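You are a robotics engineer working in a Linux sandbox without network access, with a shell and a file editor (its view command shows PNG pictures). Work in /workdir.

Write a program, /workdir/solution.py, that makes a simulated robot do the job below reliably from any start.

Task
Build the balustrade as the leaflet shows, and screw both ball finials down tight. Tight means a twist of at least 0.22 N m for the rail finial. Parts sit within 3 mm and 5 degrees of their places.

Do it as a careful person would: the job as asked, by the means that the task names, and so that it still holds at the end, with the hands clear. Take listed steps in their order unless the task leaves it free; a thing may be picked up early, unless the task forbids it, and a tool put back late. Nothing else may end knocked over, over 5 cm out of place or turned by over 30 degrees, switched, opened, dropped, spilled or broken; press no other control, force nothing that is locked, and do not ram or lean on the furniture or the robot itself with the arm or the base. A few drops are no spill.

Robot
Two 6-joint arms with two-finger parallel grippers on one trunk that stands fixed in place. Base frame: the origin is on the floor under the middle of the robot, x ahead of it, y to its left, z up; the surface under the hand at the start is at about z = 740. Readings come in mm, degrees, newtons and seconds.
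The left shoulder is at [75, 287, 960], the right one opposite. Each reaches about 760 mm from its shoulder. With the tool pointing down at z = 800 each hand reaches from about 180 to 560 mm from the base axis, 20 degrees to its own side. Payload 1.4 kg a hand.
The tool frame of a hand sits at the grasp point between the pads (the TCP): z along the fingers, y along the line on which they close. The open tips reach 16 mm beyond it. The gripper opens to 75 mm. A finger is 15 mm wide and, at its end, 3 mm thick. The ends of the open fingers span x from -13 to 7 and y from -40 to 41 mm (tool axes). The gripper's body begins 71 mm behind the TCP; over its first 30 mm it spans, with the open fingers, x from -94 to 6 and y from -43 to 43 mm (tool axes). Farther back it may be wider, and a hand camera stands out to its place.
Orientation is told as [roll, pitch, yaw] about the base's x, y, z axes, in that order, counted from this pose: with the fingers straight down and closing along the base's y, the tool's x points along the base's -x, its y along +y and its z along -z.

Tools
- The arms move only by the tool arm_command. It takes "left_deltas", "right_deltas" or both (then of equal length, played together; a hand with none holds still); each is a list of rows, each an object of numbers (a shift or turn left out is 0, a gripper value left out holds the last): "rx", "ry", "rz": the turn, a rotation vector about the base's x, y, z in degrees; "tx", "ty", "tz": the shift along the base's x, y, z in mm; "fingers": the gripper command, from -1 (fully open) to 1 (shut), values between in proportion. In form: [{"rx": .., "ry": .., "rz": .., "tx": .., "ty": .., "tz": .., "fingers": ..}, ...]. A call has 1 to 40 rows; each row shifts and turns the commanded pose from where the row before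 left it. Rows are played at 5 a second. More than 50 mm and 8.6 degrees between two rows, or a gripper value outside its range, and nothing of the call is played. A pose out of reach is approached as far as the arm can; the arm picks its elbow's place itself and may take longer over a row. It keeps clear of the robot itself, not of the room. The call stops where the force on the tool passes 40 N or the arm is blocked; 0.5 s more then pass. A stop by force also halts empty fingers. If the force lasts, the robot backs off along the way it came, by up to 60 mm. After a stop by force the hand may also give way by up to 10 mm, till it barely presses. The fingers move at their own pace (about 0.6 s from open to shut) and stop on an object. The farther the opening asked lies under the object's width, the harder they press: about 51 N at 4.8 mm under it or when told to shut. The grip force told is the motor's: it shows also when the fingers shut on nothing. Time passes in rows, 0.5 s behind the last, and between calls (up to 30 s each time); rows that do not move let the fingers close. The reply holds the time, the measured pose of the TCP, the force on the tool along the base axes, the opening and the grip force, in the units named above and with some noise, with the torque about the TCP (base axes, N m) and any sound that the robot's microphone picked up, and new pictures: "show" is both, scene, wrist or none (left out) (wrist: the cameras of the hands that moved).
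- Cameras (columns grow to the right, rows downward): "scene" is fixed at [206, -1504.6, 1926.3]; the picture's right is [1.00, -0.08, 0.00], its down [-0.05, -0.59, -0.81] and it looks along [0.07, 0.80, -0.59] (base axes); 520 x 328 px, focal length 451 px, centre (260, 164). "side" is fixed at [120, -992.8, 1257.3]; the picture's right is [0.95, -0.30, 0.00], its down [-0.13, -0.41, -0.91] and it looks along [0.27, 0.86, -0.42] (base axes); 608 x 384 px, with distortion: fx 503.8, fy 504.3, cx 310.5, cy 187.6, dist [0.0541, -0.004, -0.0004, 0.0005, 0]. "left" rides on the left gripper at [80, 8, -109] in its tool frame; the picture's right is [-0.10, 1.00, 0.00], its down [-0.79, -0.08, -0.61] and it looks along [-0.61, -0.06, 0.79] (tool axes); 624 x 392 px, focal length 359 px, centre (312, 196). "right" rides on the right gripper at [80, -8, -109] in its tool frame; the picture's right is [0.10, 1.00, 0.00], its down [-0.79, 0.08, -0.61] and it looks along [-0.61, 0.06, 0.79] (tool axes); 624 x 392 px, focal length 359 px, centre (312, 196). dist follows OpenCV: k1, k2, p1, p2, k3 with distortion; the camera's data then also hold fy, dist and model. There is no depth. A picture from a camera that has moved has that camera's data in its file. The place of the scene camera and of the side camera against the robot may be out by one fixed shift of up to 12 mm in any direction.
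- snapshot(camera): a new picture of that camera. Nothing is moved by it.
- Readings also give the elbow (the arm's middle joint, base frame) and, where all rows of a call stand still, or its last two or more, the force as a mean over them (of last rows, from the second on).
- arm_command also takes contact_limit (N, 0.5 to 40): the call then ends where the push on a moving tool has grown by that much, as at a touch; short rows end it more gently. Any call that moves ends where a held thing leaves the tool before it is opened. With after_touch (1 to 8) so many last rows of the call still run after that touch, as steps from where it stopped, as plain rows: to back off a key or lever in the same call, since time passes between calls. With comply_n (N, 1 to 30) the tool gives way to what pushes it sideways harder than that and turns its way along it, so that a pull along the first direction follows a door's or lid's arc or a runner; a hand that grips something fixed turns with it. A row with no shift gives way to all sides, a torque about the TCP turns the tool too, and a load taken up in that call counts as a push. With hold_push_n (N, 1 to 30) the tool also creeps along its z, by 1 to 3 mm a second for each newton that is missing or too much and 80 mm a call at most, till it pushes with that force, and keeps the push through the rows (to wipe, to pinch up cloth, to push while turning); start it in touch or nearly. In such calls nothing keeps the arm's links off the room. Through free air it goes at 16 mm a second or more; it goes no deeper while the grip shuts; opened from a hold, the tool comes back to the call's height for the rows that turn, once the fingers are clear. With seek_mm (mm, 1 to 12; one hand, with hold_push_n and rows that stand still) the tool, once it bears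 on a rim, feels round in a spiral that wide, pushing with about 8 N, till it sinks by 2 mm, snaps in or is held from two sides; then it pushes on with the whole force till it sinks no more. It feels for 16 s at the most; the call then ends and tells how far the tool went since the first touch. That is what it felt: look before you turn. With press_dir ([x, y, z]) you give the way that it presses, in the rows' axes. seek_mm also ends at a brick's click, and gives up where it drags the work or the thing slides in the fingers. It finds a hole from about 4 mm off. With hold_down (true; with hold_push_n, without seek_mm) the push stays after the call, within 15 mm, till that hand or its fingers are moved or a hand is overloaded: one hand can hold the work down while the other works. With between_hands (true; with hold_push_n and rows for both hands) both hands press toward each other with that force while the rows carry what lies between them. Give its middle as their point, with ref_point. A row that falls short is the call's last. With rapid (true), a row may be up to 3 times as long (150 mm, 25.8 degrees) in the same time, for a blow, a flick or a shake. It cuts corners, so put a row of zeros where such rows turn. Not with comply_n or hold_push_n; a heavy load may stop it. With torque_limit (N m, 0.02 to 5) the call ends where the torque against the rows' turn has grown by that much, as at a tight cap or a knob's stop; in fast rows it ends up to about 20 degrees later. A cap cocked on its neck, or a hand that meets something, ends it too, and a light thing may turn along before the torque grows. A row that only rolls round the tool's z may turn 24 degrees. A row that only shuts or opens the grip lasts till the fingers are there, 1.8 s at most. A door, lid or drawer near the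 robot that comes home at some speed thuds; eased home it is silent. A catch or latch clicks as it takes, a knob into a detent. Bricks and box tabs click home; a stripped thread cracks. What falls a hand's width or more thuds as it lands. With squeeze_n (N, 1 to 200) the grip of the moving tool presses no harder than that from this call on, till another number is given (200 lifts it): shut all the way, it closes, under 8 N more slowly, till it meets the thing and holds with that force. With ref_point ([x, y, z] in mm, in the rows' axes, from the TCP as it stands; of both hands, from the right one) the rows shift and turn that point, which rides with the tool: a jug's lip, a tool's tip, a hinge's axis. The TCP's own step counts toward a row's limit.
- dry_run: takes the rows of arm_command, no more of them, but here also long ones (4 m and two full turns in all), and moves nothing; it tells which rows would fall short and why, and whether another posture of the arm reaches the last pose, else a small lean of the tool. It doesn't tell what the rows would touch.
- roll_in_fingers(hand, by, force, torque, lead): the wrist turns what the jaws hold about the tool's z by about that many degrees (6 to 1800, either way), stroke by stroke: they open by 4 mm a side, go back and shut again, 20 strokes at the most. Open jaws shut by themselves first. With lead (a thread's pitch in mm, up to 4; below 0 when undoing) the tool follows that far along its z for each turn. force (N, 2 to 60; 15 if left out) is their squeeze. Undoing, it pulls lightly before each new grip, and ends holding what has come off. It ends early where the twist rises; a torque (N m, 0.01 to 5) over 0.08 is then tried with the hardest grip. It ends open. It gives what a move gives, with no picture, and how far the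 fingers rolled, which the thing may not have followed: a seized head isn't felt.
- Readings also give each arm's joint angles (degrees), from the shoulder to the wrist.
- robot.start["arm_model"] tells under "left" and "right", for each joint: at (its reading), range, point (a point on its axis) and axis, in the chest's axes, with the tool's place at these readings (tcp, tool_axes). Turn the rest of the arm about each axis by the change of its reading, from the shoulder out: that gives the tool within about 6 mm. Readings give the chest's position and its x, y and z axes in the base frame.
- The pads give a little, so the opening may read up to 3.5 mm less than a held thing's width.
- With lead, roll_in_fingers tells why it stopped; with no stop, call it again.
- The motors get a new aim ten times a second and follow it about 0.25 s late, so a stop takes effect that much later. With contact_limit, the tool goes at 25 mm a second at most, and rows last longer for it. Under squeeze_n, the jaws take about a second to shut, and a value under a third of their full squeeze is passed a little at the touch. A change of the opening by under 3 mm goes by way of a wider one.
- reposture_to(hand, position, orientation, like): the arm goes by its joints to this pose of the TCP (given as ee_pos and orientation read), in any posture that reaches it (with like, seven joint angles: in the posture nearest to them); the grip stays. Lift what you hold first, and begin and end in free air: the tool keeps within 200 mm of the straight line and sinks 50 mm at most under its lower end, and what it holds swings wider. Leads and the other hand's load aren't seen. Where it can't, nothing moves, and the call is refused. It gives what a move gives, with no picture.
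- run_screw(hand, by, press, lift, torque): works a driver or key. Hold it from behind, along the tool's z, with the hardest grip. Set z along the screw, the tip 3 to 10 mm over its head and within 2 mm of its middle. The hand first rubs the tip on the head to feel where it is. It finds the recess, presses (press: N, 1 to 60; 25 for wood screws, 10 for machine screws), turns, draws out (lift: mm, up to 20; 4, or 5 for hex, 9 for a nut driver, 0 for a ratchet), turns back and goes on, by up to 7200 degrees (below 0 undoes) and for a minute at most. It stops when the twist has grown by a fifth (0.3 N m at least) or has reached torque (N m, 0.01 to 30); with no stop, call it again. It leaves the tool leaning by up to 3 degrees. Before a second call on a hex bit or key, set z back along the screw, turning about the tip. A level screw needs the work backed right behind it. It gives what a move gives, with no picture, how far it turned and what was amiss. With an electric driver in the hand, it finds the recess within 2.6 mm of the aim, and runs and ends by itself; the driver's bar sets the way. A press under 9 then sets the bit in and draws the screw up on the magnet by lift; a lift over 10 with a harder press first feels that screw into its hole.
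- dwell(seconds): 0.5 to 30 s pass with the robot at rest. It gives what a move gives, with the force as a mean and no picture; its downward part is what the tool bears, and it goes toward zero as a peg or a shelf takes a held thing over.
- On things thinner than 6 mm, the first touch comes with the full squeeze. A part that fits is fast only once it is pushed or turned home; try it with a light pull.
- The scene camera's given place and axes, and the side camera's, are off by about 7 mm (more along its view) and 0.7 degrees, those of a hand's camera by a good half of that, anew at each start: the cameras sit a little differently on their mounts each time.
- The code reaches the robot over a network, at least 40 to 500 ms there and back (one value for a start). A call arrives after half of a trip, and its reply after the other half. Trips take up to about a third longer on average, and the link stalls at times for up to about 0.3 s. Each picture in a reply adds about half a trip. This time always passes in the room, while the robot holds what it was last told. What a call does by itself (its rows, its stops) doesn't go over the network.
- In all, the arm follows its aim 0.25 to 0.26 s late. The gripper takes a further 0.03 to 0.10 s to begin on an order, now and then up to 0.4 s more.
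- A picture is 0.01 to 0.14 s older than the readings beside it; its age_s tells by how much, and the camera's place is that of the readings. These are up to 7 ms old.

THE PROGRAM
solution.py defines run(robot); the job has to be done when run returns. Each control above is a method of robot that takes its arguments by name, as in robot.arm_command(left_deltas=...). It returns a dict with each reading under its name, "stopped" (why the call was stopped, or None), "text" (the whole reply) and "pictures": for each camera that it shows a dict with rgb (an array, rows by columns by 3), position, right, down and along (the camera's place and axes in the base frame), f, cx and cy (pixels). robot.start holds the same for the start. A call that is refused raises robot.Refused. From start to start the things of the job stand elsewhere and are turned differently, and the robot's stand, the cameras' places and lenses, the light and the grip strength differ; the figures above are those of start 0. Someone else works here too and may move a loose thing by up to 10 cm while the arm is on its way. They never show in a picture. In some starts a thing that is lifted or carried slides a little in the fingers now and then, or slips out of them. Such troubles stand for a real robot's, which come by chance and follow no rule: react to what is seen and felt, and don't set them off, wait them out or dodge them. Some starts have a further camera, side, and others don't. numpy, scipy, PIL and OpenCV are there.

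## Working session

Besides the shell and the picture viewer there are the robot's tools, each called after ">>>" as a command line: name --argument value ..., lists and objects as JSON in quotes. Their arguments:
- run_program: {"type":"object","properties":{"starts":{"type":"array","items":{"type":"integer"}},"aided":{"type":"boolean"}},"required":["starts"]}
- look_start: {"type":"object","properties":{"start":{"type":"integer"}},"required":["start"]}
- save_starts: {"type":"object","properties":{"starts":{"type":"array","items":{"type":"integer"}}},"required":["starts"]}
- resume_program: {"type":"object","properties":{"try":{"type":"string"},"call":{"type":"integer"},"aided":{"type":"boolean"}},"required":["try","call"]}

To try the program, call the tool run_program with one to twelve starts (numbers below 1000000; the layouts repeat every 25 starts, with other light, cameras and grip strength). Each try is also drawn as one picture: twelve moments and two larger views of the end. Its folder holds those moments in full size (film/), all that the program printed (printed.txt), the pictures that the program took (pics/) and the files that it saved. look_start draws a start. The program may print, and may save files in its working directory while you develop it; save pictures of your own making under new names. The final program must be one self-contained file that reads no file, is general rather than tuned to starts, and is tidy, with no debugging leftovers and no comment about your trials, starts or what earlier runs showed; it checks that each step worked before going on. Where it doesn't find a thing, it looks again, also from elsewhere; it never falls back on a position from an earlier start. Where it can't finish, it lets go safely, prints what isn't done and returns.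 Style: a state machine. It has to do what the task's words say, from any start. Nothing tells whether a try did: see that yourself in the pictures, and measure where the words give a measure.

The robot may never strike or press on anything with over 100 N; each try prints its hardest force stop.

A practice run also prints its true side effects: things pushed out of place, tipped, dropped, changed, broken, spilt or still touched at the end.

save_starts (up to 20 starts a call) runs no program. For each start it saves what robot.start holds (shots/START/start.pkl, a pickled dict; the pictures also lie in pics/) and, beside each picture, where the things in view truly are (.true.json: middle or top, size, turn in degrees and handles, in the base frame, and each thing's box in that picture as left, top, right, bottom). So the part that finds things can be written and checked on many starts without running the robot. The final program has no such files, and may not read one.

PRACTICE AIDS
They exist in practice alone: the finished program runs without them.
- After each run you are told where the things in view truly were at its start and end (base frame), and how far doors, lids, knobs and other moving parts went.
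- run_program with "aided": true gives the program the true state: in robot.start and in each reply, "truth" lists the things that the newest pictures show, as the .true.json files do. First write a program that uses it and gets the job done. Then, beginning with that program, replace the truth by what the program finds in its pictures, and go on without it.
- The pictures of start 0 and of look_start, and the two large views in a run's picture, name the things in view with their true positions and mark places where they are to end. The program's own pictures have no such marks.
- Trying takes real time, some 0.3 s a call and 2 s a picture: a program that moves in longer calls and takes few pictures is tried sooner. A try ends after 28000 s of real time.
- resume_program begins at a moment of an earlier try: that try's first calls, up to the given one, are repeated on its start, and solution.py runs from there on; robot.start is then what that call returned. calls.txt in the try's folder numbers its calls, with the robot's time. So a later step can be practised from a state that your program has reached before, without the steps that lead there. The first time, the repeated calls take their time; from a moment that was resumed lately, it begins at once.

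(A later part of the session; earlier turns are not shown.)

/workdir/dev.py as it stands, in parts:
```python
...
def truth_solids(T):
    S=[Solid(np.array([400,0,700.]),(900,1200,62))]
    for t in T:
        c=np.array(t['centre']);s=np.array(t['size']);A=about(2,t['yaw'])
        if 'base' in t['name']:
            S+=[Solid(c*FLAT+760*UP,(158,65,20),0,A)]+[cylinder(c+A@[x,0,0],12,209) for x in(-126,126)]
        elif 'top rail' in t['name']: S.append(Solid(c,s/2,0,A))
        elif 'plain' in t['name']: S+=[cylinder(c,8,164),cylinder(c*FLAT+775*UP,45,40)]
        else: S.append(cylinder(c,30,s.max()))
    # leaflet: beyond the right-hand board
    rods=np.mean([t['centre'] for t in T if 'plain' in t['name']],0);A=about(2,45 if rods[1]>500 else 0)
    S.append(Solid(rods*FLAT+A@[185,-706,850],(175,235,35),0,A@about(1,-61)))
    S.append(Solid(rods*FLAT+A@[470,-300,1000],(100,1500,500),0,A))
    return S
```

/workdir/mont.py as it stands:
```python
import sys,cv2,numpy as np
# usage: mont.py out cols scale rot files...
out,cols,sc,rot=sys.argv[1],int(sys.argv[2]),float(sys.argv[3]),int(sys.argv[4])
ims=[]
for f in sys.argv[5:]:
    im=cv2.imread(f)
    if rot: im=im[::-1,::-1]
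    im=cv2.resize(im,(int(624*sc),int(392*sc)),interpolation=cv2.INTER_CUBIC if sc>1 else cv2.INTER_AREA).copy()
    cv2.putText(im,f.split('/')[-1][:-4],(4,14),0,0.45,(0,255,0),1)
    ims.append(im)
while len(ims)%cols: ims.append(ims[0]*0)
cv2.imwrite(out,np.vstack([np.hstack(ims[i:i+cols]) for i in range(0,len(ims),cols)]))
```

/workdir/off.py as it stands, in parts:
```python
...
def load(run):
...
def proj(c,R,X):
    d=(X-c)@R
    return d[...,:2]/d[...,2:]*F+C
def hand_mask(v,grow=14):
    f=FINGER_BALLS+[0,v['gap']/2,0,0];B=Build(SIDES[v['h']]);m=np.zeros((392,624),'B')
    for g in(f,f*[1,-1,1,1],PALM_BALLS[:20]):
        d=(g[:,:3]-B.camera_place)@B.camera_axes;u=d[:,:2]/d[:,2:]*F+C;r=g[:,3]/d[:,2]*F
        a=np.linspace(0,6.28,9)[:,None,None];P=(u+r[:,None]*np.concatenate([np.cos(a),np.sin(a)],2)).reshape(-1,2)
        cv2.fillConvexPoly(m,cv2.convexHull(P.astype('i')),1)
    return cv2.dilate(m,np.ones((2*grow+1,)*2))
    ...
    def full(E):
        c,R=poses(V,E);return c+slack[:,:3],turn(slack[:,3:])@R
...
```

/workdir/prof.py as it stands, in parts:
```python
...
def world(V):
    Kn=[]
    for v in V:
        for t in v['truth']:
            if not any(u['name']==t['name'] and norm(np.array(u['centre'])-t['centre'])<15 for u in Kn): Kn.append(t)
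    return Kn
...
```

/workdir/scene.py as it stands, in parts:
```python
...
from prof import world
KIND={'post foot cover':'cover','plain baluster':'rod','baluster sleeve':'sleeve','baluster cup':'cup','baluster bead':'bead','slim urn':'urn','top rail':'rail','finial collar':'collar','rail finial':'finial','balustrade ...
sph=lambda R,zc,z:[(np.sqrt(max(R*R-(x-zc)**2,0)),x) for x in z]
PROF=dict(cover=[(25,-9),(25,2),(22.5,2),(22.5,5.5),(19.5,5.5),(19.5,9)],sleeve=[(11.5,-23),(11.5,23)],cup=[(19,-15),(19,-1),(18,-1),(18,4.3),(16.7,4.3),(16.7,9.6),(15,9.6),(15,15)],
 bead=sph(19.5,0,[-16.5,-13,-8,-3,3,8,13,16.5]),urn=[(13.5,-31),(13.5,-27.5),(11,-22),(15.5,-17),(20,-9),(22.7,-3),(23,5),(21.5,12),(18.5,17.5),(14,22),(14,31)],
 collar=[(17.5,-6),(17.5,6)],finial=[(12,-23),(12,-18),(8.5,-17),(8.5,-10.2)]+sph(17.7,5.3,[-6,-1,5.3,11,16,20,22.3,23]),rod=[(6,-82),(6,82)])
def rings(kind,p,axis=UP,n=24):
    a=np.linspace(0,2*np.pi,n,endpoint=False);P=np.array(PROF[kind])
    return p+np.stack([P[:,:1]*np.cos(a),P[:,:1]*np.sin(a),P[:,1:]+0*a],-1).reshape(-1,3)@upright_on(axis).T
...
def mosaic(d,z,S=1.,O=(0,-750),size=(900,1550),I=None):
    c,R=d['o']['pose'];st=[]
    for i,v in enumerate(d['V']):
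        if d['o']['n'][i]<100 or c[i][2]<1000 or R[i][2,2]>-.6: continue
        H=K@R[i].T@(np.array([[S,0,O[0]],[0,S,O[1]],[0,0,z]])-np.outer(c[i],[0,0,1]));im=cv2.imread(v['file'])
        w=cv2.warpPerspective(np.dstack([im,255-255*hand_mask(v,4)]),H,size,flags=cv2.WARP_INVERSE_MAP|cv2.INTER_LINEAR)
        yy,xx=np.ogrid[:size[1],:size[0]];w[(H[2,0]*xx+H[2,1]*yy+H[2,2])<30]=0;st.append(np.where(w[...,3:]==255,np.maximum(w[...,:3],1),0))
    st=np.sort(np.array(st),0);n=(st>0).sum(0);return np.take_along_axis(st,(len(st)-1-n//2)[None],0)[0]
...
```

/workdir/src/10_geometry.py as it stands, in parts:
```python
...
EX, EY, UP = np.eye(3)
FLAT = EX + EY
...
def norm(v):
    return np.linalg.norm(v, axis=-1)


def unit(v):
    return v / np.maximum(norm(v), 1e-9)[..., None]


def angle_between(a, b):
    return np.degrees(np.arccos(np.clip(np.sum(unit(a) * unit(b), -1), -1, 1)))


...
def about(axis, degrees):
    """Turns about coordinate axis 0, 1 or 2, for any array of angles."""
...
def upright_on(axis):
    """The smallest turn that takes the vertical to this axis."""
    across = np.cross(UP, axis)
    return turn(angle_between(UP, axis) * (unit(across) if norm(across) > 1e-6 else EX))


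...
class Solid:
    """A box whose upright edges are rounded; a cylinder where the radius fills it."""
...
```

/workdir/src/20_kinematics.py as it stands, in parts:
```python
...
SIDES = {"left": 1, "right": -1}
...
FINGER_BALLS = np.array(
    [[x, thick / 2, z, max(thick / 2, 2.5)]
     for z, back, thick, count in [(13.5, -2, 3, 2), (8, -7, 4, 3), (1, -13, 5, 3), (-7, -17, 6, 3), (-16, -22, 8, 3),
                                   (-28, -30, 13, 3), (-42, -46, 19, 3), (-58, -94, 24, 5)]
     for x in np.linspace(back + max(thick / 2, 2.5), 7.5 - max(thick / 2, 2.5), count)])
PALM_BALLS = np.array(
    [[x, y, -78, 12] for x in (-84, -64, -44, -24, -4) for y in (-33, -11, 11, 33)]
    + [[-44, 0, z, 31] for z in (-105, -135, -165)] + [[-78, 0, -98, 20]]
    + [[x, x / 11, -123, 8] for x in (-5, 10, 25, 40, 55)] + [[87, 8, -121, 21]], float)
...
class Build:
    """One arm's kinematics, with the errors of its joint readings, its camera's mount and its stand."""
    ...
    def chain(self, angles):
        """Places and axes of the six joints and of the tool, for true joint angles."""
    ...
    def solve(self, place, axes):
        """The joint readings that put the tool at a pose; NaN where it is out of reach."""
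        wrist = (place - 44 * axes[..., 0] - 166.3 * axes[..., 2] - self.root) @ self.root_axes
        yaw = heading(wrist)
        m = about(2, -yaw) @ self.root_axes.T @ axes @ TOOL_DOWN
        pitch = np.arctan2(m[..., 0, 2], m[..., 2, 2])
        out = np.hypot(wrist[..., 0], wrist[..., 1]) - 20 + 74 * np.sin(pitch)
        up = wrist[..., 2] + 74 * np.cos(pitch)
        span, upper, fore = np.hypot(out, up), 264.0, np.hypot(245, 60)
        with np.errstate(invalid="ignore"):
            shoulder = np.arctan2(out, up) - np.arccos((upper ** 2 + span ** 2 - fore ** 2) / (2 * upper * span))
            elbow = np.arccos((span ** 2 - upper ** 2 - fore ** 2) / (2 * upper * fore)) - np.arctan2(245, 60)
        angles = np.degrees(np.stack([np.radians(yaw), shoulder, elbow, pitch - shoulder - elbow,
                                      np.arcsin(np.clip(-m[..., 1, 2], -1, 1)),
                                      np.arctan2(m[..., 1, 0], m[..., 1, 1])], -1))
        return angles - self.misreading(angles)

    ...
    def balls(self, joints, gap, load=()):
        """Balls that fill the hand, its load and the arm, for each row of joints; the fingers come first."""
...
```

```bash
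cd /workdir; cat > crop.py <<'E'
from scene import *
def best_views(d,p,n,el0=30,r0=150,m=60):
    c,R=d['o']['pose'];out=[]
    for i,v in enumerate(d['V']):
        q=(p-c[i])@R[i];u=proj(c[i],R[i],p)
        if q[2]<50 or not(m<u[0]<624-m and m*.7<u[1]<392-m) or hand_mask(v,15)[int(u[1]),int(u[0])] or d['o']['n'][i]<100: continue
        out.append((abs(90-angle_between(c[i]-p,UP)-el0)+abs(norm(q)-r0)*.2,i))
    return [i for _,i in sorted(out)[:n]]
def crop(d,i,p,S=2.,n=(420,320),lines=()):
    c,R=[x[i] for x in d['o']['pose']];a=unit(np.cross(UP,c-p));b=unit(np.cross(a,c-p));b=b*np.sign(-b[2]);G=np.c_[a/S,b/S,p-c-a*n[0]/2/S-b*n[1]/2/S];H=K@R.T@G
    im=cv2.warpPerspective(cv2.imread(d['V'][i]['file']),H,n,flags=cv2.WARP_INVERSE_MAP|cv2.INTER_CUBIC);im=(255*(im/255)**.7).astype('B')
    for L in lines:
        u=(np.array(L)-c)@np.linalg.inv(G).T;cv2.polylines(im,[(u[:,:2]/u[:,2:]*16).astype('i')],False,(255,0,255),1,cv2.LINE_AA,4)
    return im
def wire(s):
    k=np.array([[-1,-1,1],[1,-1,1],[1,1,1],[-1,1,1],[-1,-1,1],[-1,-1,-1],[1,-1,-1],[1,-1,1],[1,-1,-1],[1,1,-1],[1,1,1],[1,1,-1],[-1,1,-1],[-1,1,1],[-1,1,-1],[-1,-1,-1]])
    return s.centre+(k*s.half)@s.axes.T
def circ(p,r): a=np.linspace(0,6.283,25);return p+r*np.c_[np.cos(a),np.sin(a),0*a]
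if __name__=='__main__':
    rows=[]
    d=pickle.load(open('lab/011_start22.an','rb'));p=np.array([260,10,755.]);rest=[Solid(np.array([260,10,751.]),(25,120,11))]
    rows.append([crop(d,i,p,1.4,lines=[wire(s) for s in rest]) for i in best_views(d,p,1,80,300)+best_views(d,p,2,35,250)])
    p=np.array([460,315,775.]);h=Solid(np.array([460,315,767.]),(18,85,12))
    rows.append([crop(d,i,p,2,lines=[wire(h)]) for i in best_views(d,p,1,70,250)+best_views(d,p,2,30,200)])
    b=world(d['V'])[0];A=about(2,b['yaw']);o=np.array(b['centre'])*FLAT+740*UP;L=[wire(Solid(o+24*UP,(158,27,16),0,A))]+[wire(Solid(o+A@[x,0,4],(32,65,4),0,A)) for x in(-126,126)]
    L+=[circ(o+A@[x,0,z],r) for x in(-126,126) for z,r in((40,12),(165,12),(209,4))]+[circ(o+A@[x,0,40],8.5) for x in(-63,0,63)]
    rows.append([crop(d,best_views(d,p,1,el,170)[0],p,S,lines=L) for p,S,el in((o+A@[126,0,20],2.5,30),(o+A@[126,0,185],5,20),(o+A@[0,0,40],2.6,50))])
    cv2.imwrite('v/a.png',np.vstack([np.hstack(r) for r in rows]))
E
python3 crop.py
```

```text
(no output)
```

View /workdir/v/a.png

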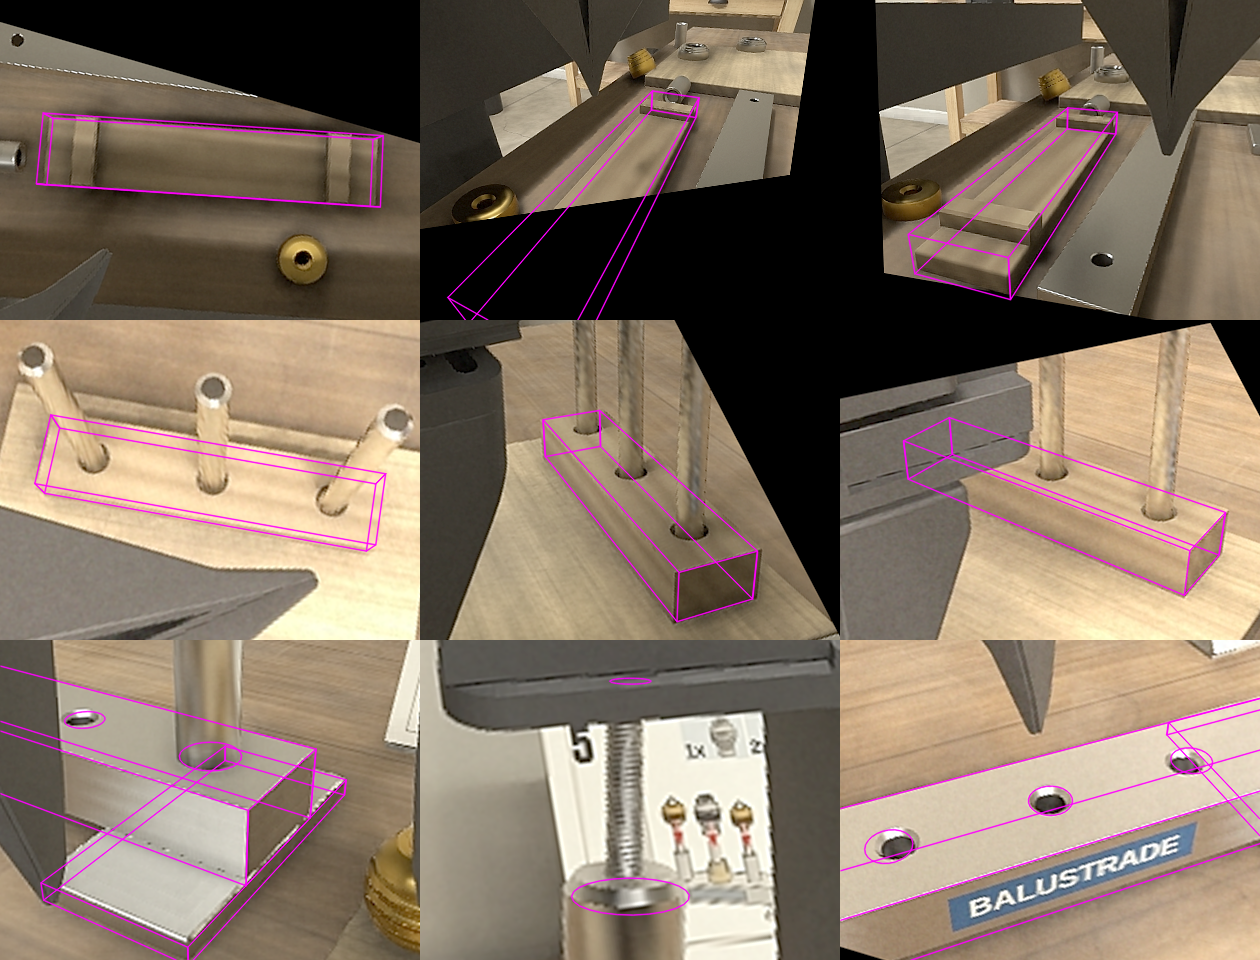

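```bash
cd /workdir; cat > furn.py <<'E'
from crop import *
from scipy.optimize import minimize
S=1.5;O=np.array([-60.,-800])
def fit(m,x0,half,sides,span,f):
    t=np.linspace(-1,1,40)[:,None];P=[];N=[]
    for nx,ny,lo,hi in sides:
        n=np.array([nx,ny]);u=np.array([abs(ny),abs(nx)]);P.append((n+u*(lo+(t+1)/2*(hi-lo)))*half);N.append(n+0*t)
    P=np.vstack(P);N=np.vstack(N)
    def score(X,dl):
        A=about(2,X[:,2])[:,:2,:2];v=[]
        for s in(-dl,dl):
            q=(np.einsum('nij,kj->nki',A,P+s*N)+X[:,None,:2]-O)/S;v.append(cv2.remap(f,q[...,0].astype('f'),q[...,1].astype('f'),cv2.INTER_LINEAR))
        return np.nan_to_num(np.clip(v[0]-v[1],-.3,.5)).mean(1)
    x=np.array(x0,float)
    for k,(r,dl) in enumerate(((1,5),(.15,3),(.04,2))):
        g=np.linspace(-1,1,23 if k==0 else 11);X=x+np.stack(np.meshgrid(g,g,g),-1).reshape(-1,3)*span*r;x=X[score(X,dl).argmax()]
    return x
def tilt_axis(d,t):
    k=KIND[t['name']];p=np.array(t['centre']);c,R=d['o']['pose'];I=best_views(d,p,8,60,200,30);az=np.arange(0,360,10);sc=np.zeros(len(az))
    for i in I:
        im=cv2.GaussianBlur(cv2.cvtColor(cv2.imread(d['V'][i]['file']),cv2.COLOR_BGR2LAB).astype('f')*[.4,1,1],(0,0),1).astype('f');gx,gy=cv2.Sobel(im,-1,1,0),cv2.Sobel(im,-1,0,1)
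        for n,a in enumerate(az):
            u=proj(c[i],R[i],rings(k,p,about(2,a)@about(1,t['tilt'])@UP,40));h=cv2.convexHull(u.astype('f'))[:,0];e=np.roll(h,-1,0)-h;w=np.linspace(0,1,5,endpoint=False)[:,None,None]
            q=(h+w*e).astype('f');nn=unit(e)[:,::-1]*[1,-1];G=norm(cv2.remap(gx,q[...,0],q[...,1],1)*nn[:,:1]+cv2.remap(gy,q[...,0],q[...,1],1)*nn[:,1:]);sc[n]+=(np.minimum(G,25).mean(0)*norm(e)).sum()/norm(e).sum()
    return az[sc.argmax()],I
if __name__=='__main__':
  for fn in sys.argv[1:]:
    d=pickle.load(open(fn,'rb'));n=int(fn.split('start')[1][:-3]);W=world(d['V']);m=mosaic(d,755.,S,O,(720,1100))
    f=np.log(m.astype('f').mean(2)+5);f[m.max(2)==0]=np.nan;w=np.log(m.astype('f').min(2)+5);w[m.max(2)==0]=np.nan
    rods=[t for t in d['V'][0]['truth'] if 'plain' in t['name']];rc=np.mean([t['centre'] for t in rods],0)[:2];ry=rods[0]['yaw']+90;A=about(2,ry)[:2,:2];b=45 if ry>30 else 0;B=about(2,b)[:2,:2]
    four=[(1,0,-1,1),(-1,0,-1,1),(0,1,-1,1),(0,-1,-1,1)];Fu=dict(holder=np.r_[rc,ry])
    Fu['left']=fit(m,[*(rc+A@[-110,0]),ry],(149,114),four,[12,12,2],f)
    Fu['right']=x=fit(m,[*(rc+B@[-105,-625]),b],(149,114),four,[55,75,11],f)
    rail=[t for t in W if 'top rail' in t['name']][0]
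    Fu['rest']=fit(m,[*rail['centre'][:2],(rail['yaw']+90-b+90)%180-90+b],(25,120),four[:2],[5,3,2],f) if rail['centre'][2]>770 else fit(m,[*(rc+B@[-200,-305]),b],(25,120),four,[25,30,6],f)
    Fu['leaflet']=fit(m,[*(rc+B@[85+20,-680]),b+2],(20,210),[(-1,0,-1,0),(-1,0,0,1),(0,1,-1,0),(0,-1,-1,0)],[70,80,11],w)
    im=(255*(m/255)**.7).astype('B')
    for k,half in dict(holder=(18,85),left=(149,114),right=(149,114),rest=(25,120),leaflet=(20,210)).items():
        x=Fu[k];q=(np.array([[1,1],[1,-1],[-1,-1],[-1,1]])*half)@about(2,x[2])[:2,:2].T+x[:2];cv2.polylines(im,[((q-O)/S).astype('i')],True,(255,0,255),2)
    cv2.imwrite(f'v/m{n}.png',im[:,60:680].transpose(1,0,2));ax={}
    for t in W:
        if 3<t['tilt']<177 and KIND[t['name']] in PROF:
            a,I=tilt_axis(d,t);ax[tuple(t['centre'])]=a;p=np.array(t['centre'],float);k=KIND[t['name']];v=about(2,a)@about(1,t['tilt'])@UP;r=rings(k,p,v).reshape(-1,24,3)
            im=crop(d,I[0],p,2.4,(210,210),[r[0],r[-1],[p,p+40*v]]);cv2.putText(im,f"{n} {k} t{t['tilt']:.0f} y{t['yaw']:.0f} a{a}",(2,12),0,.42,(255,255,0));cv2.imwrite(f'v/t{n}_{k}{len(ax)}.png',im)
    pickle.dump((Fu,ax),open(f'lab/furn{n}.pkl','wb'))
E
export OPENBLAS_NUM_THREADS=1; rm -f v/t[0-9]*_*.png; python3 furn.py lab/00*.an lab/010*.an & python3 furn.py lab/011*.an; wait; python3 mont.py v/a.png 5 0.28 0 v/m{0..24}.png;  python3 - <<'E'
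import glob,cv2,numpy as np
F=sorted(glob.glob('/workdir/v/t[0-9]*_*.png'));I=[cv2.imread(f) for f in F];I+=[I[0]*0]*(-len(I)%7);cv2.imwrite('/workdir/v/b.png',np.vstack([np.hstack(I[i:i+7]) for i in range(0,len(I),7)]))
E
```

```text
(no output)
```

View /workdir/v/a.png

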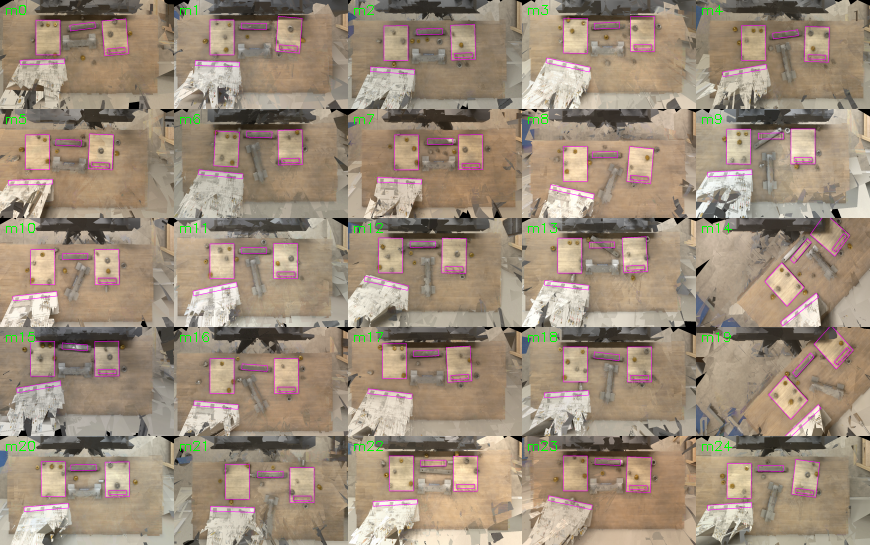

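View /workdir/v/b.png

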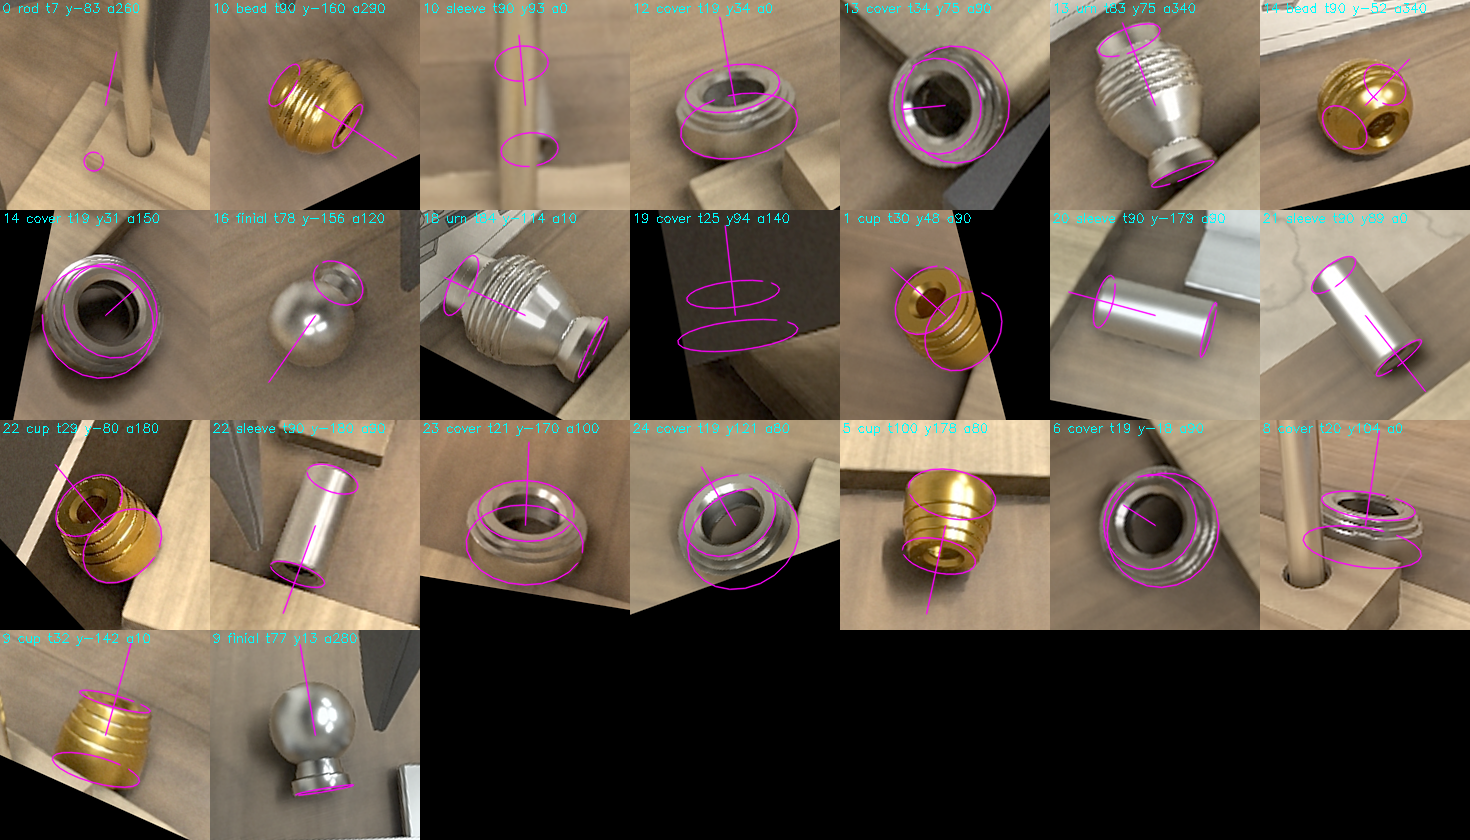

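```bash
cd /workdir; python3 - <<'E'
from scene import *
for f in sorted(glob.glob('lab/*.an'),key=lambda f:int(f.split('start')[1][:-3])):
    d=pickle.load(open(f,'rb'));n=int(f.split('start')[1][:-3]);W=world(d['V'])
    fin={tuple(t['centre']) for t in W if 'rail fin' in t['name']}
    for m in (n,n+25):
        for g in glob.glob(f'shots/{m}/pics/*.true.json'): fin|={tuple(t['centre']) for t in json.load(open(g))['things'] if 'rail fin' in t['name']}
    print(n,len(W),len(fin),[(KIND[t['name']],t['centre'],t['size'],t['yaw'],t['tilt']) for t in W if 3<t['tilt']<177 and n in(1,13,19,18,9)])
E
```

```text
0 18 2 []
1 18 3 [('cup', [372.0, 420.0, 762.0], [38.0, 38.0, 30.0], 48.0, 30)]
2 16 1 []
3 16 1 []
4 17 3 []
5 16 1 []
6 16 1 []
7 17 1 []
8 16 1 []
9 16 2 [('cup', [516.0, 154.0, 763.0], [38.0, 38.0, 30.0], -142.0, 32), ('finial', [508.0, -181.0, 757.0], [36.0, 35.0, 46.0], 13.0, 77)]
10 16 1 []
11 16 1 []
12 16 1 []
13 16 1 [('cover', [210.0, 387.0, 761.0], [50.0, 50.0, 18.0], 75.0, 34), ('urn', [533.0, -316.0, 762.0], [46.0, 46.0, 62.0], 75.0, 83)]
14 16 1 []
15 16 1 []
16 16 1 []
17 16 1 []
18 16 1 [('urn', [535.0, -245.0, 761.0], [46.0, 46.0, 62.0], -114.0, 84)]
19 17 2 [('cover', [12.0, 490.0, 759.0], [50.0, 50.0, 18.0], 94.0, 25)]
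20 17 2 []
21 16 1 []
22 17 2 []
23 16 1 []
24 17 2 []
```

```bash
cd /workdir; cat > label.py <<'E'
from scene import *
CL='other table board rest holder leaflet base beam shaft cover sleeve cup bead urn collar finial tip stud shoulder hole eye'.split();CI={k:i for i,k in enumerate(CL)}
ANY=len(CL)   # some background class
yy,xx=np.mgrid[:196,:312];PIX=np.stack([2*xx+.5,2*yy+.5],-1);RAY=unit(np.concatenate([(PIX-C)/F,np.ones((196,312,1))],-1)).astype('f')
def hit_box(o,d,half):
    with np.errstate(all='ignore'):
        a,b=(-np.array(half)-o).astype('f')/d,(np.array(half)-o).astype('f')/d;lo,hi=np.minimum(a,b).max(-1),np.maximum(a,b).min(-1)
    return np.where((lo<hi)&(lo>0),lo,np.inf)
def hit_rev(o,d,prof):
    P=[(0,prof[0][1])]+list(prof)+[(0,prof[-1][1])];best=np.full(d.shape[:-1],np.inf);d=d.astype(float);dd=d[...,0]**2+d[...,1]**2;od=o[0]*d[...,0]+o[1]*d[...,1];oo=o[0]**2+o[1]**2
    with np.errstate(all='ignore'):
      for (r0,z0),(r1,z1) in zip(P,P[1:]):
        if abs(z1-z0)<1e-6:
            t=(z0-o[2])/d[...,2];ok=(oo+2*t*od+t*t*dd<max(r0,r1)**2)&(t>0);best=np.where(ok&(t<best),t,best);continue
        k=(r1-r0)/(z1-z0);e=r0+k*(o[2]-z0);A=dd-(k*d[...,2])**2;B=od-e*k*d[...,2];q=np.sqrt(B*B-A*(oo-e*e))
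        for t in((-B-q)/A,(-B+q)/A):
            z=o[2]+t*d[...,2];best=np.where((z>=z0)&(z<=z1)&(t>0)&(t<best),t,best)
    return best
class Canvas:
    def __init__(s,c,R): s.c,s.R=c,R;s.D=RAY@R.T.astype('f');s.z=np.full((196,312),np.inf);s.id=np.zeros((196,312),'B');s.T=[]
    def window(s,p,A,half):
        q=(p+(np.array([[i,j,k] for i in(-1,1) for j in(-1,1) for k in(-1,1)])*half)@A.T-s.c)@s.R
        if q[:,2].max()<5: return None
        if q[:,2].min()<5: return np.s_[:,:]
        u=(q[:,:2]/q[:,2:]*F+C)/2;lo=np.maximum(np.floor(u.min(0))-1,0).astype(int);hi=np.minimum(u.max(0)+2,[312,196]).astype(int)
        return np.s_[lo[1]:hi[1],lo[0]:hi[0]] if (hi>lo).all() else None
    def put(s,p,A,shape,label):
        rev=isinstance(shape,list);half=[max(r for r,z in shape)]*2+[max(abs(z) for r,z in shape)] if rev else shape;w=s.window(p,A,half)
        if w is None: return
        o=(s.c-p)@A;d=s.D[w]@A.astype('f');t=hit_rev(o,d,shape) if rev else hit_box(o,d,shape);m=t<s.z[w]
        s.z[w][m]=t[m];s.id[w][m]=label(o+d[m]*t[m][:,None]) if callable(label) else label
    def mark(s,k,p,axis,w=1.,key=-1):
        s.T.append([CI[k],*((p-s.c)@s.R),*(axis@s.R),w,key,*p]);return 31+len(s.T)
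def rim(k,half,b): return lambda q:np.where((abs(q[:,:2])>np.array(half[:2])-b).any(1),ANY,CI[k])
def fat(prof,g): return [(r+g,z) for r,z in prof]
def render(v,c,R,E,Fu,things):
    """things: dicts with kind, centre, axes (base, rail) or axis, weight, key"""
    cv=Canvas(c,R);b=Fu['bench'];B=about(2,b[2]);o=np.r_[b[:2],740.]
    with np.errstate(all='ignore'):
        t=(740-c[2])/cv.D[...,2];q=(c+cv.D*t[...,None]-o)@B
    cv.id[:]=np.where((t>0)&(q[...,0]>-215)&(q[...,0]<520)&(abs(q[...,1])<1100),ANY,0);cv.id[(t>0)&(q[...,0]>-150)&(q[...,0]<430)&(abs(q[...,1])<620)]=1
    for k,half,z,g in(('left',(149,114,7.5),747.5,1.5),('right',(149,114,7.5),747.5,1.5),('rest',(25,120,7.5),747.5,3),('holder',(18,85,12),767,1)):
        x=Fu[k];A=about(2,x[2]);p=np.r_[x[:2],z];cv.put(p-.1*UP,A,np.add(half,[g,g,0]),ANY);cv.put(p,A,np.add(half,[-g,-g,0]),CI.get(k,2));
        if k=='rest':
            for y in(-90,90): cv.put(p+A@[0,y,11],A,(24,8,3.5),CI[k])
    x=Fu['leaflet'];A=about(2,x[2]);L=A@about(1,-61.5);p=np.r_[x[:2],740]+A@[-24,0,0]
    cv.put(p+L@[150,0,0],L,(168,228,1),lambda q:np.where((abs(q[:,0])>138)|(abs(q[:,1])>196),ANY,CI['leaflet']));cv.put(p+A@[130,0,60],A,(90,228,70),ANY) if (c-p)@A[:,0]>0 or abs((c-p)@A[:,1])>200 else 0
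    cv.put(p+L@[150,0,0]+70*(c-p-L@[150,0,0])*0,L,(168,228,1),ANY)
    by=lambda k:[t for t in things if t['kind']==k]
    ends=lambda t:[(t['centre']+82*s*t['axis'],s*t['axis']) for s in(-1,1)]
    for t in things:
        k,p,w,key=t['kind'],t['centre'],t.get('weight',1.),t['key']*10
        if k=='base':
            A=t['axes'];o=p-104.5*A[:,2];H=[]
            for n,x in enumerate((-63,0,63)):
                h=o+A@[x,0,40];H.append(CI['base'] if any(norm((e-h)[:2])<7 and e[2]<h[2]-1 for r in by('rod') for e,_ in ends(r)) else cv.mark('hole',h,A[:,0],w,key+n))
            cv.put(o+24*A[:,2],A,(158,27,16),lambda q:np.where((q[:,2]>15.9)&(abs(q[:,0])<80)&(np.hypot((q[:,0]+94.5)%63-31.5,q[:,1])<14),np.array(H)[np.clip(np.round(q[:,0]/63).astype(int)+1,0,2)],CI['base']))
            for n,x in enumerate((-126,126)):
                cv.put(o+A@[x,0,4],A,(32,65,4),CI['base']);s=o+A@[x,0,209];h=o+A@[x,0,167]
                a=CI['shaft'] if any(norm(f['centre']-23*f['axis']-s+8*UP)<10 for f in by('finial')) else cv.mark('stud',s,A[:,2],w,key+3+n)
                e=CI['shaft'] if any(abs(r['centre'][2]-h[2]-9)<8 and norm(r['centre']-p)<90 for r in by('rail')) else cv.mark('shoulder',h,A[:,2],w,key+5+n)
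                cv.put(o+A@[x,0,0],A,[(12,40),(12,165),(10,167),(4.8,167),(4.8,209)],lambda q:np.where(q[:,2]>180,a,np.where(q[:,2]>143,e,CI['shaft'])))
        elif k=='rail':
            A=t['axes'];H=[CI['beam'] if any(norm(f['centre']-p-A@[x,0,15])<8 for f in by('collar')) else cv.mark('eye',p+A@[x,0,9],-np.sign(x)*A[:,0],w,key+n) for n,x in enumerate((-126,126))]
            cv.put(p,A,(152,18,9),lambda q:np.where(abs(q[:,0])>102,np.where(q[:,0]<0,*H),CI['beam']))
        elif k=='rod':
            H=[]
            for n,(e,a) in enumerate(ends(t)):
                buried=(a[2]<-.9 and e[2]<779) or any(norm((e-r['centre'])@r['axes']*[0,1,1])<10 and norm(e-r['centre'])<80 for r in by('rail')) or any(norm(f['centre']-e)<PROF[f['kind']][-1][1]+1 for f in things if f['kind'] in('sleeve','cup','bead','urn'))
                H.append(CI['shaft'] if buried else cv.mark('tip',e,a,w,key+n))
            cv.put(p,upright_on(t['axis']),fat(PROF[k],.4),lambda q:np.where(q[:,2]>56,H[1],np.where(q[:,2]<-56,H[0],CI['shaft'])))
        else: cv.put(p,upright_on(t['axis']),PROF[k],cv.mark(k,p,t['axis'],w,key))
    # things that may hide the scene: the robot's body, the other arm, the own hand
    maybe=np.zeros((196,312),'B');sure=maybe.copy();zz=np.minimum(cv.z,np.where(cv.D[...,2]<0,(740-c[2])/np.minimum(cv.D[...,2],-1e-4),1e4))
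    maybe[hit_box(c-[-20,0,855],cv.D,(178,430,52))<zz]=1;sure[hit_box(c-[-20,0,862],cv.D,(155,400,15))<zz]=1;maybe[hit_box(c-[-40,0,400],cv.D,(150,150,430))<zz]=1
    a=v['h']=='left';O=Build(-SIDES[v['h']],E[int(a)]);ob=O.balls(v['oj'][None],v['ogap'])[0];pl=O.chain(v['oj'])[0];ob=np.vstack([ob]+[np.r_[pl[1]+s*(pl[2]-pl[1]),45] for s in np.linspace(-.3,1,8)])
    def hull(P,grow,out,depth):
        q=(P[:,:3]-c)@R;ok=q[:,2]>P[:,3]+5
        if not ok.any(): return
        q,r=q[ok],np.maximum(P[ok,3]+grow,.3);an=np.linspace(0,6.28,11)[:,None,None];u=(q[:,:2]/q[:,2:]*F+C+(r*norm(q)/q[:,2]**2*F)[:,None]*np.concatenate([np.cos(an),np.sin(an)],2)).reshape(-1,2)/2
        m=np.zeros((196,312),'B');cv2.fillConvexPoly(m,cv2.convexHull(np.clip(u,-3000,3000).astype('i')),1);out[(m>0)&(zz>(norm(q)-r).min()+depth)]=1
    nf=len(FINGER_BALLS)
    for P in[ob[:nf],ob[nf:2*nf],ob[2*nf:2*nf+20]]+[x[None] for x in ob[2*nf+20:]]: hull(P,7 if len(P)==1 else 3,maybe,0)
    for x in ob: hull(x[None],-.35*x[3]-1,sure,2*x[3])
    Bd=Build(SIDES[v['h']],E[1-int(a)]);f=FINGER_BALLS+[0,v['gap']/2,0,0];T=lambda P:np.c_[(P[:,:3]-Bd.camera_place)@Bd.camera_axes@R.T+c,P[:,3]]
    for P in(f,f*[1,-1,1,1],PALM_BALLS[:20]): hull(T(P),3.5,maybe,0)
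    for P in(f[5:],f[5:]*[1,-1,1,1],PALM_BALLS[:20]): hull(T(P),-4,sure,75)
    maybe|=sure;cv.id[sure>0]=0;cv.id[maybe>0]|=128
    return cv.id,np.array(cv.T,'f').reshape(-1,12)
def thing(t,key,axes):
    k=KIND[t['name']];p=np.array(t['centre'],float);o=dict(kind=k,centre=p,key=key)
    if k=='base': o['axes']=about(2,t['yaw']);p[2]=844.5
    elif k=='rail':
        A=about(2,t['yaw']);o['axes']=A@about(1,t['tilt']*axes.get('rail',1)) if t['tilt']>1 else A
    elif t['tilt']<3 or t['tilt']>177:
        o['axis']=UP*(1 if t['tilt']<3 else -1);h=PROF[k][-1][1]
        for z in(740,755):
            if abs(p[2]-h-z)<.7: p[2]=z+h
    else:
        a=axes.get(tuple(t['centre']),0)
        if abs(t['tilt']-90)<2: a=t['yaw']-90
        o['axis']=about(2,a)@about(1,t['tilt'])@UP;o['weight']=.3
    return o
def static_world(d,n):
    Fu,ax=pickle.load(open(f'lab/furn{n%25}.pkl','rb'));x=Fu['right'];bj=45 if x[2]>25 else 0;Fu['bench']=np.r_[(Fu['left'][:2]+x[:2])/2,bj];return Fu,ax
def views_things(d,ax):
    """per view, the things with the unlisted ones carried over"""
    cur=world(d['V']);cnt={};state=[]
    for t in cur:
        cnt[t['name']]=cnt.get(t['name'],0)+1
        if cnt[t['name']]<={'plain baluster':3,'baluster cup':1,'slim urn':1}.get(t['name'],2): state.append(t)
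    out=[]
    for v in d['V']:
        used=set()
        for _,i,t in sorted([(norm(np.subtract(s['centre'],t['centre'])),i,n) for i,s in enumerate(state) for n,t in enumerate(v['truth']) if s['name']==t['name']]):
            if i in used or -1-t in used: continue
            used|={i,-1-t};state[i]=v['truth'][t]
        out.append([thing(t,i,ax) for i,t in enumerate(state)])
    return out
def paint(v,ids):
    im=cv2.resize(cv2.imread(v['file']),(312,196),interpolation=cv2.INTER_AREA);col=np.random.default_rng(3).integers(40,255,(128,3));col[0]=0;col[ANY]=128
    o=(.65*255*(im/255)**.7+.35*col[ids&127]).astype('B');o[(ids>127)&((xx+yy)%6==0)]=255;return o
if __name__=='__main__':
  for fn in sys.argv[1:]:
    d=pickle.load(open(fn,'rb'));n=int(fn.split('start')[1][:-3]);Fu,ax=static_world(d,n);c,R=d['o']['pose'];out=[];fix=pickle.load(open(fn[:-2]+'fix','rb')) if os.path.exists(fn[:-2]+'fix') else None
    TH=fix['things'] if fix else views_things(d,ax)
    if fix: c,R=fix['pose'];d['E']=fix['E']
    for i,(v,th) in enumerate(zip(d['V'],TH)):
        ids,T=render(v,c[i],R[i],d['E'],Fu,th);T[:,7]*=1 if d['o']['n'][i]>60 else .4
        if n==0 and 14<=i<46: ids[(ids==ANY)|(ids==2)|(ids==4)|(ids==1)]=ANY;T[:,7]*=.3
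        out.append(dict(jpg=cv2.imencode('.jpg',cv2.imread(v['file']),[cv2.IMWRITE_JPEG_QUALITY,96,cv2.IMWRITE_JPEG_SAMPLING_FACTOR,cv2.IMWRITE_JPEG_SAMPLING_FACTOR_444])[1],ids=cv2.imencode('.png',ids)[1],T=T,area=np.bincount(ids.ravel(),minlength=128)[32:32+len(T)],up=R[i][2]))
    pickle.dump(out,open(fn[:-2]+'lb','wb'))
E
export OPENBLAS_NUM_THREADS=1; time python3 label.py lab/011_start22.an lab/011_start13.an; cat > t.py <<'E'
from label import *
ims=[]
for r,I in((sys.argv[1],(2,4,9,20,25,30,33,60)),(sys.argv[2],(3,15,22,50,56,70,75,80))):
    d=pickle.load(open(f'lab/{r}.an','rb'));L=pickle.load(open(f'lab/{r}.lb','rb'))
    ims+=[paint(d['V'][i],cv2.imdecode(L[i]['ids'],0))[::-1,::-1] for i in I]
cv2.imwrite('v/a.png',np.vstack([np.hstack(ims[i:i+4]) for i in range(0,16,4)]))
E
python3 t.py 011_start22 011_start13; ls -la lab/*.lb
```

```text
-rw-r--r-- 1 agent agent  9886621 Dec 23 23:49 lab/011_start13.lb
-rw-r--r-- 1 agent agent 11035600 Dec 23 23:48 lab/011_start22.lb
real	0m20.014s
user	0m16.128s
sys	0m0.707s
```

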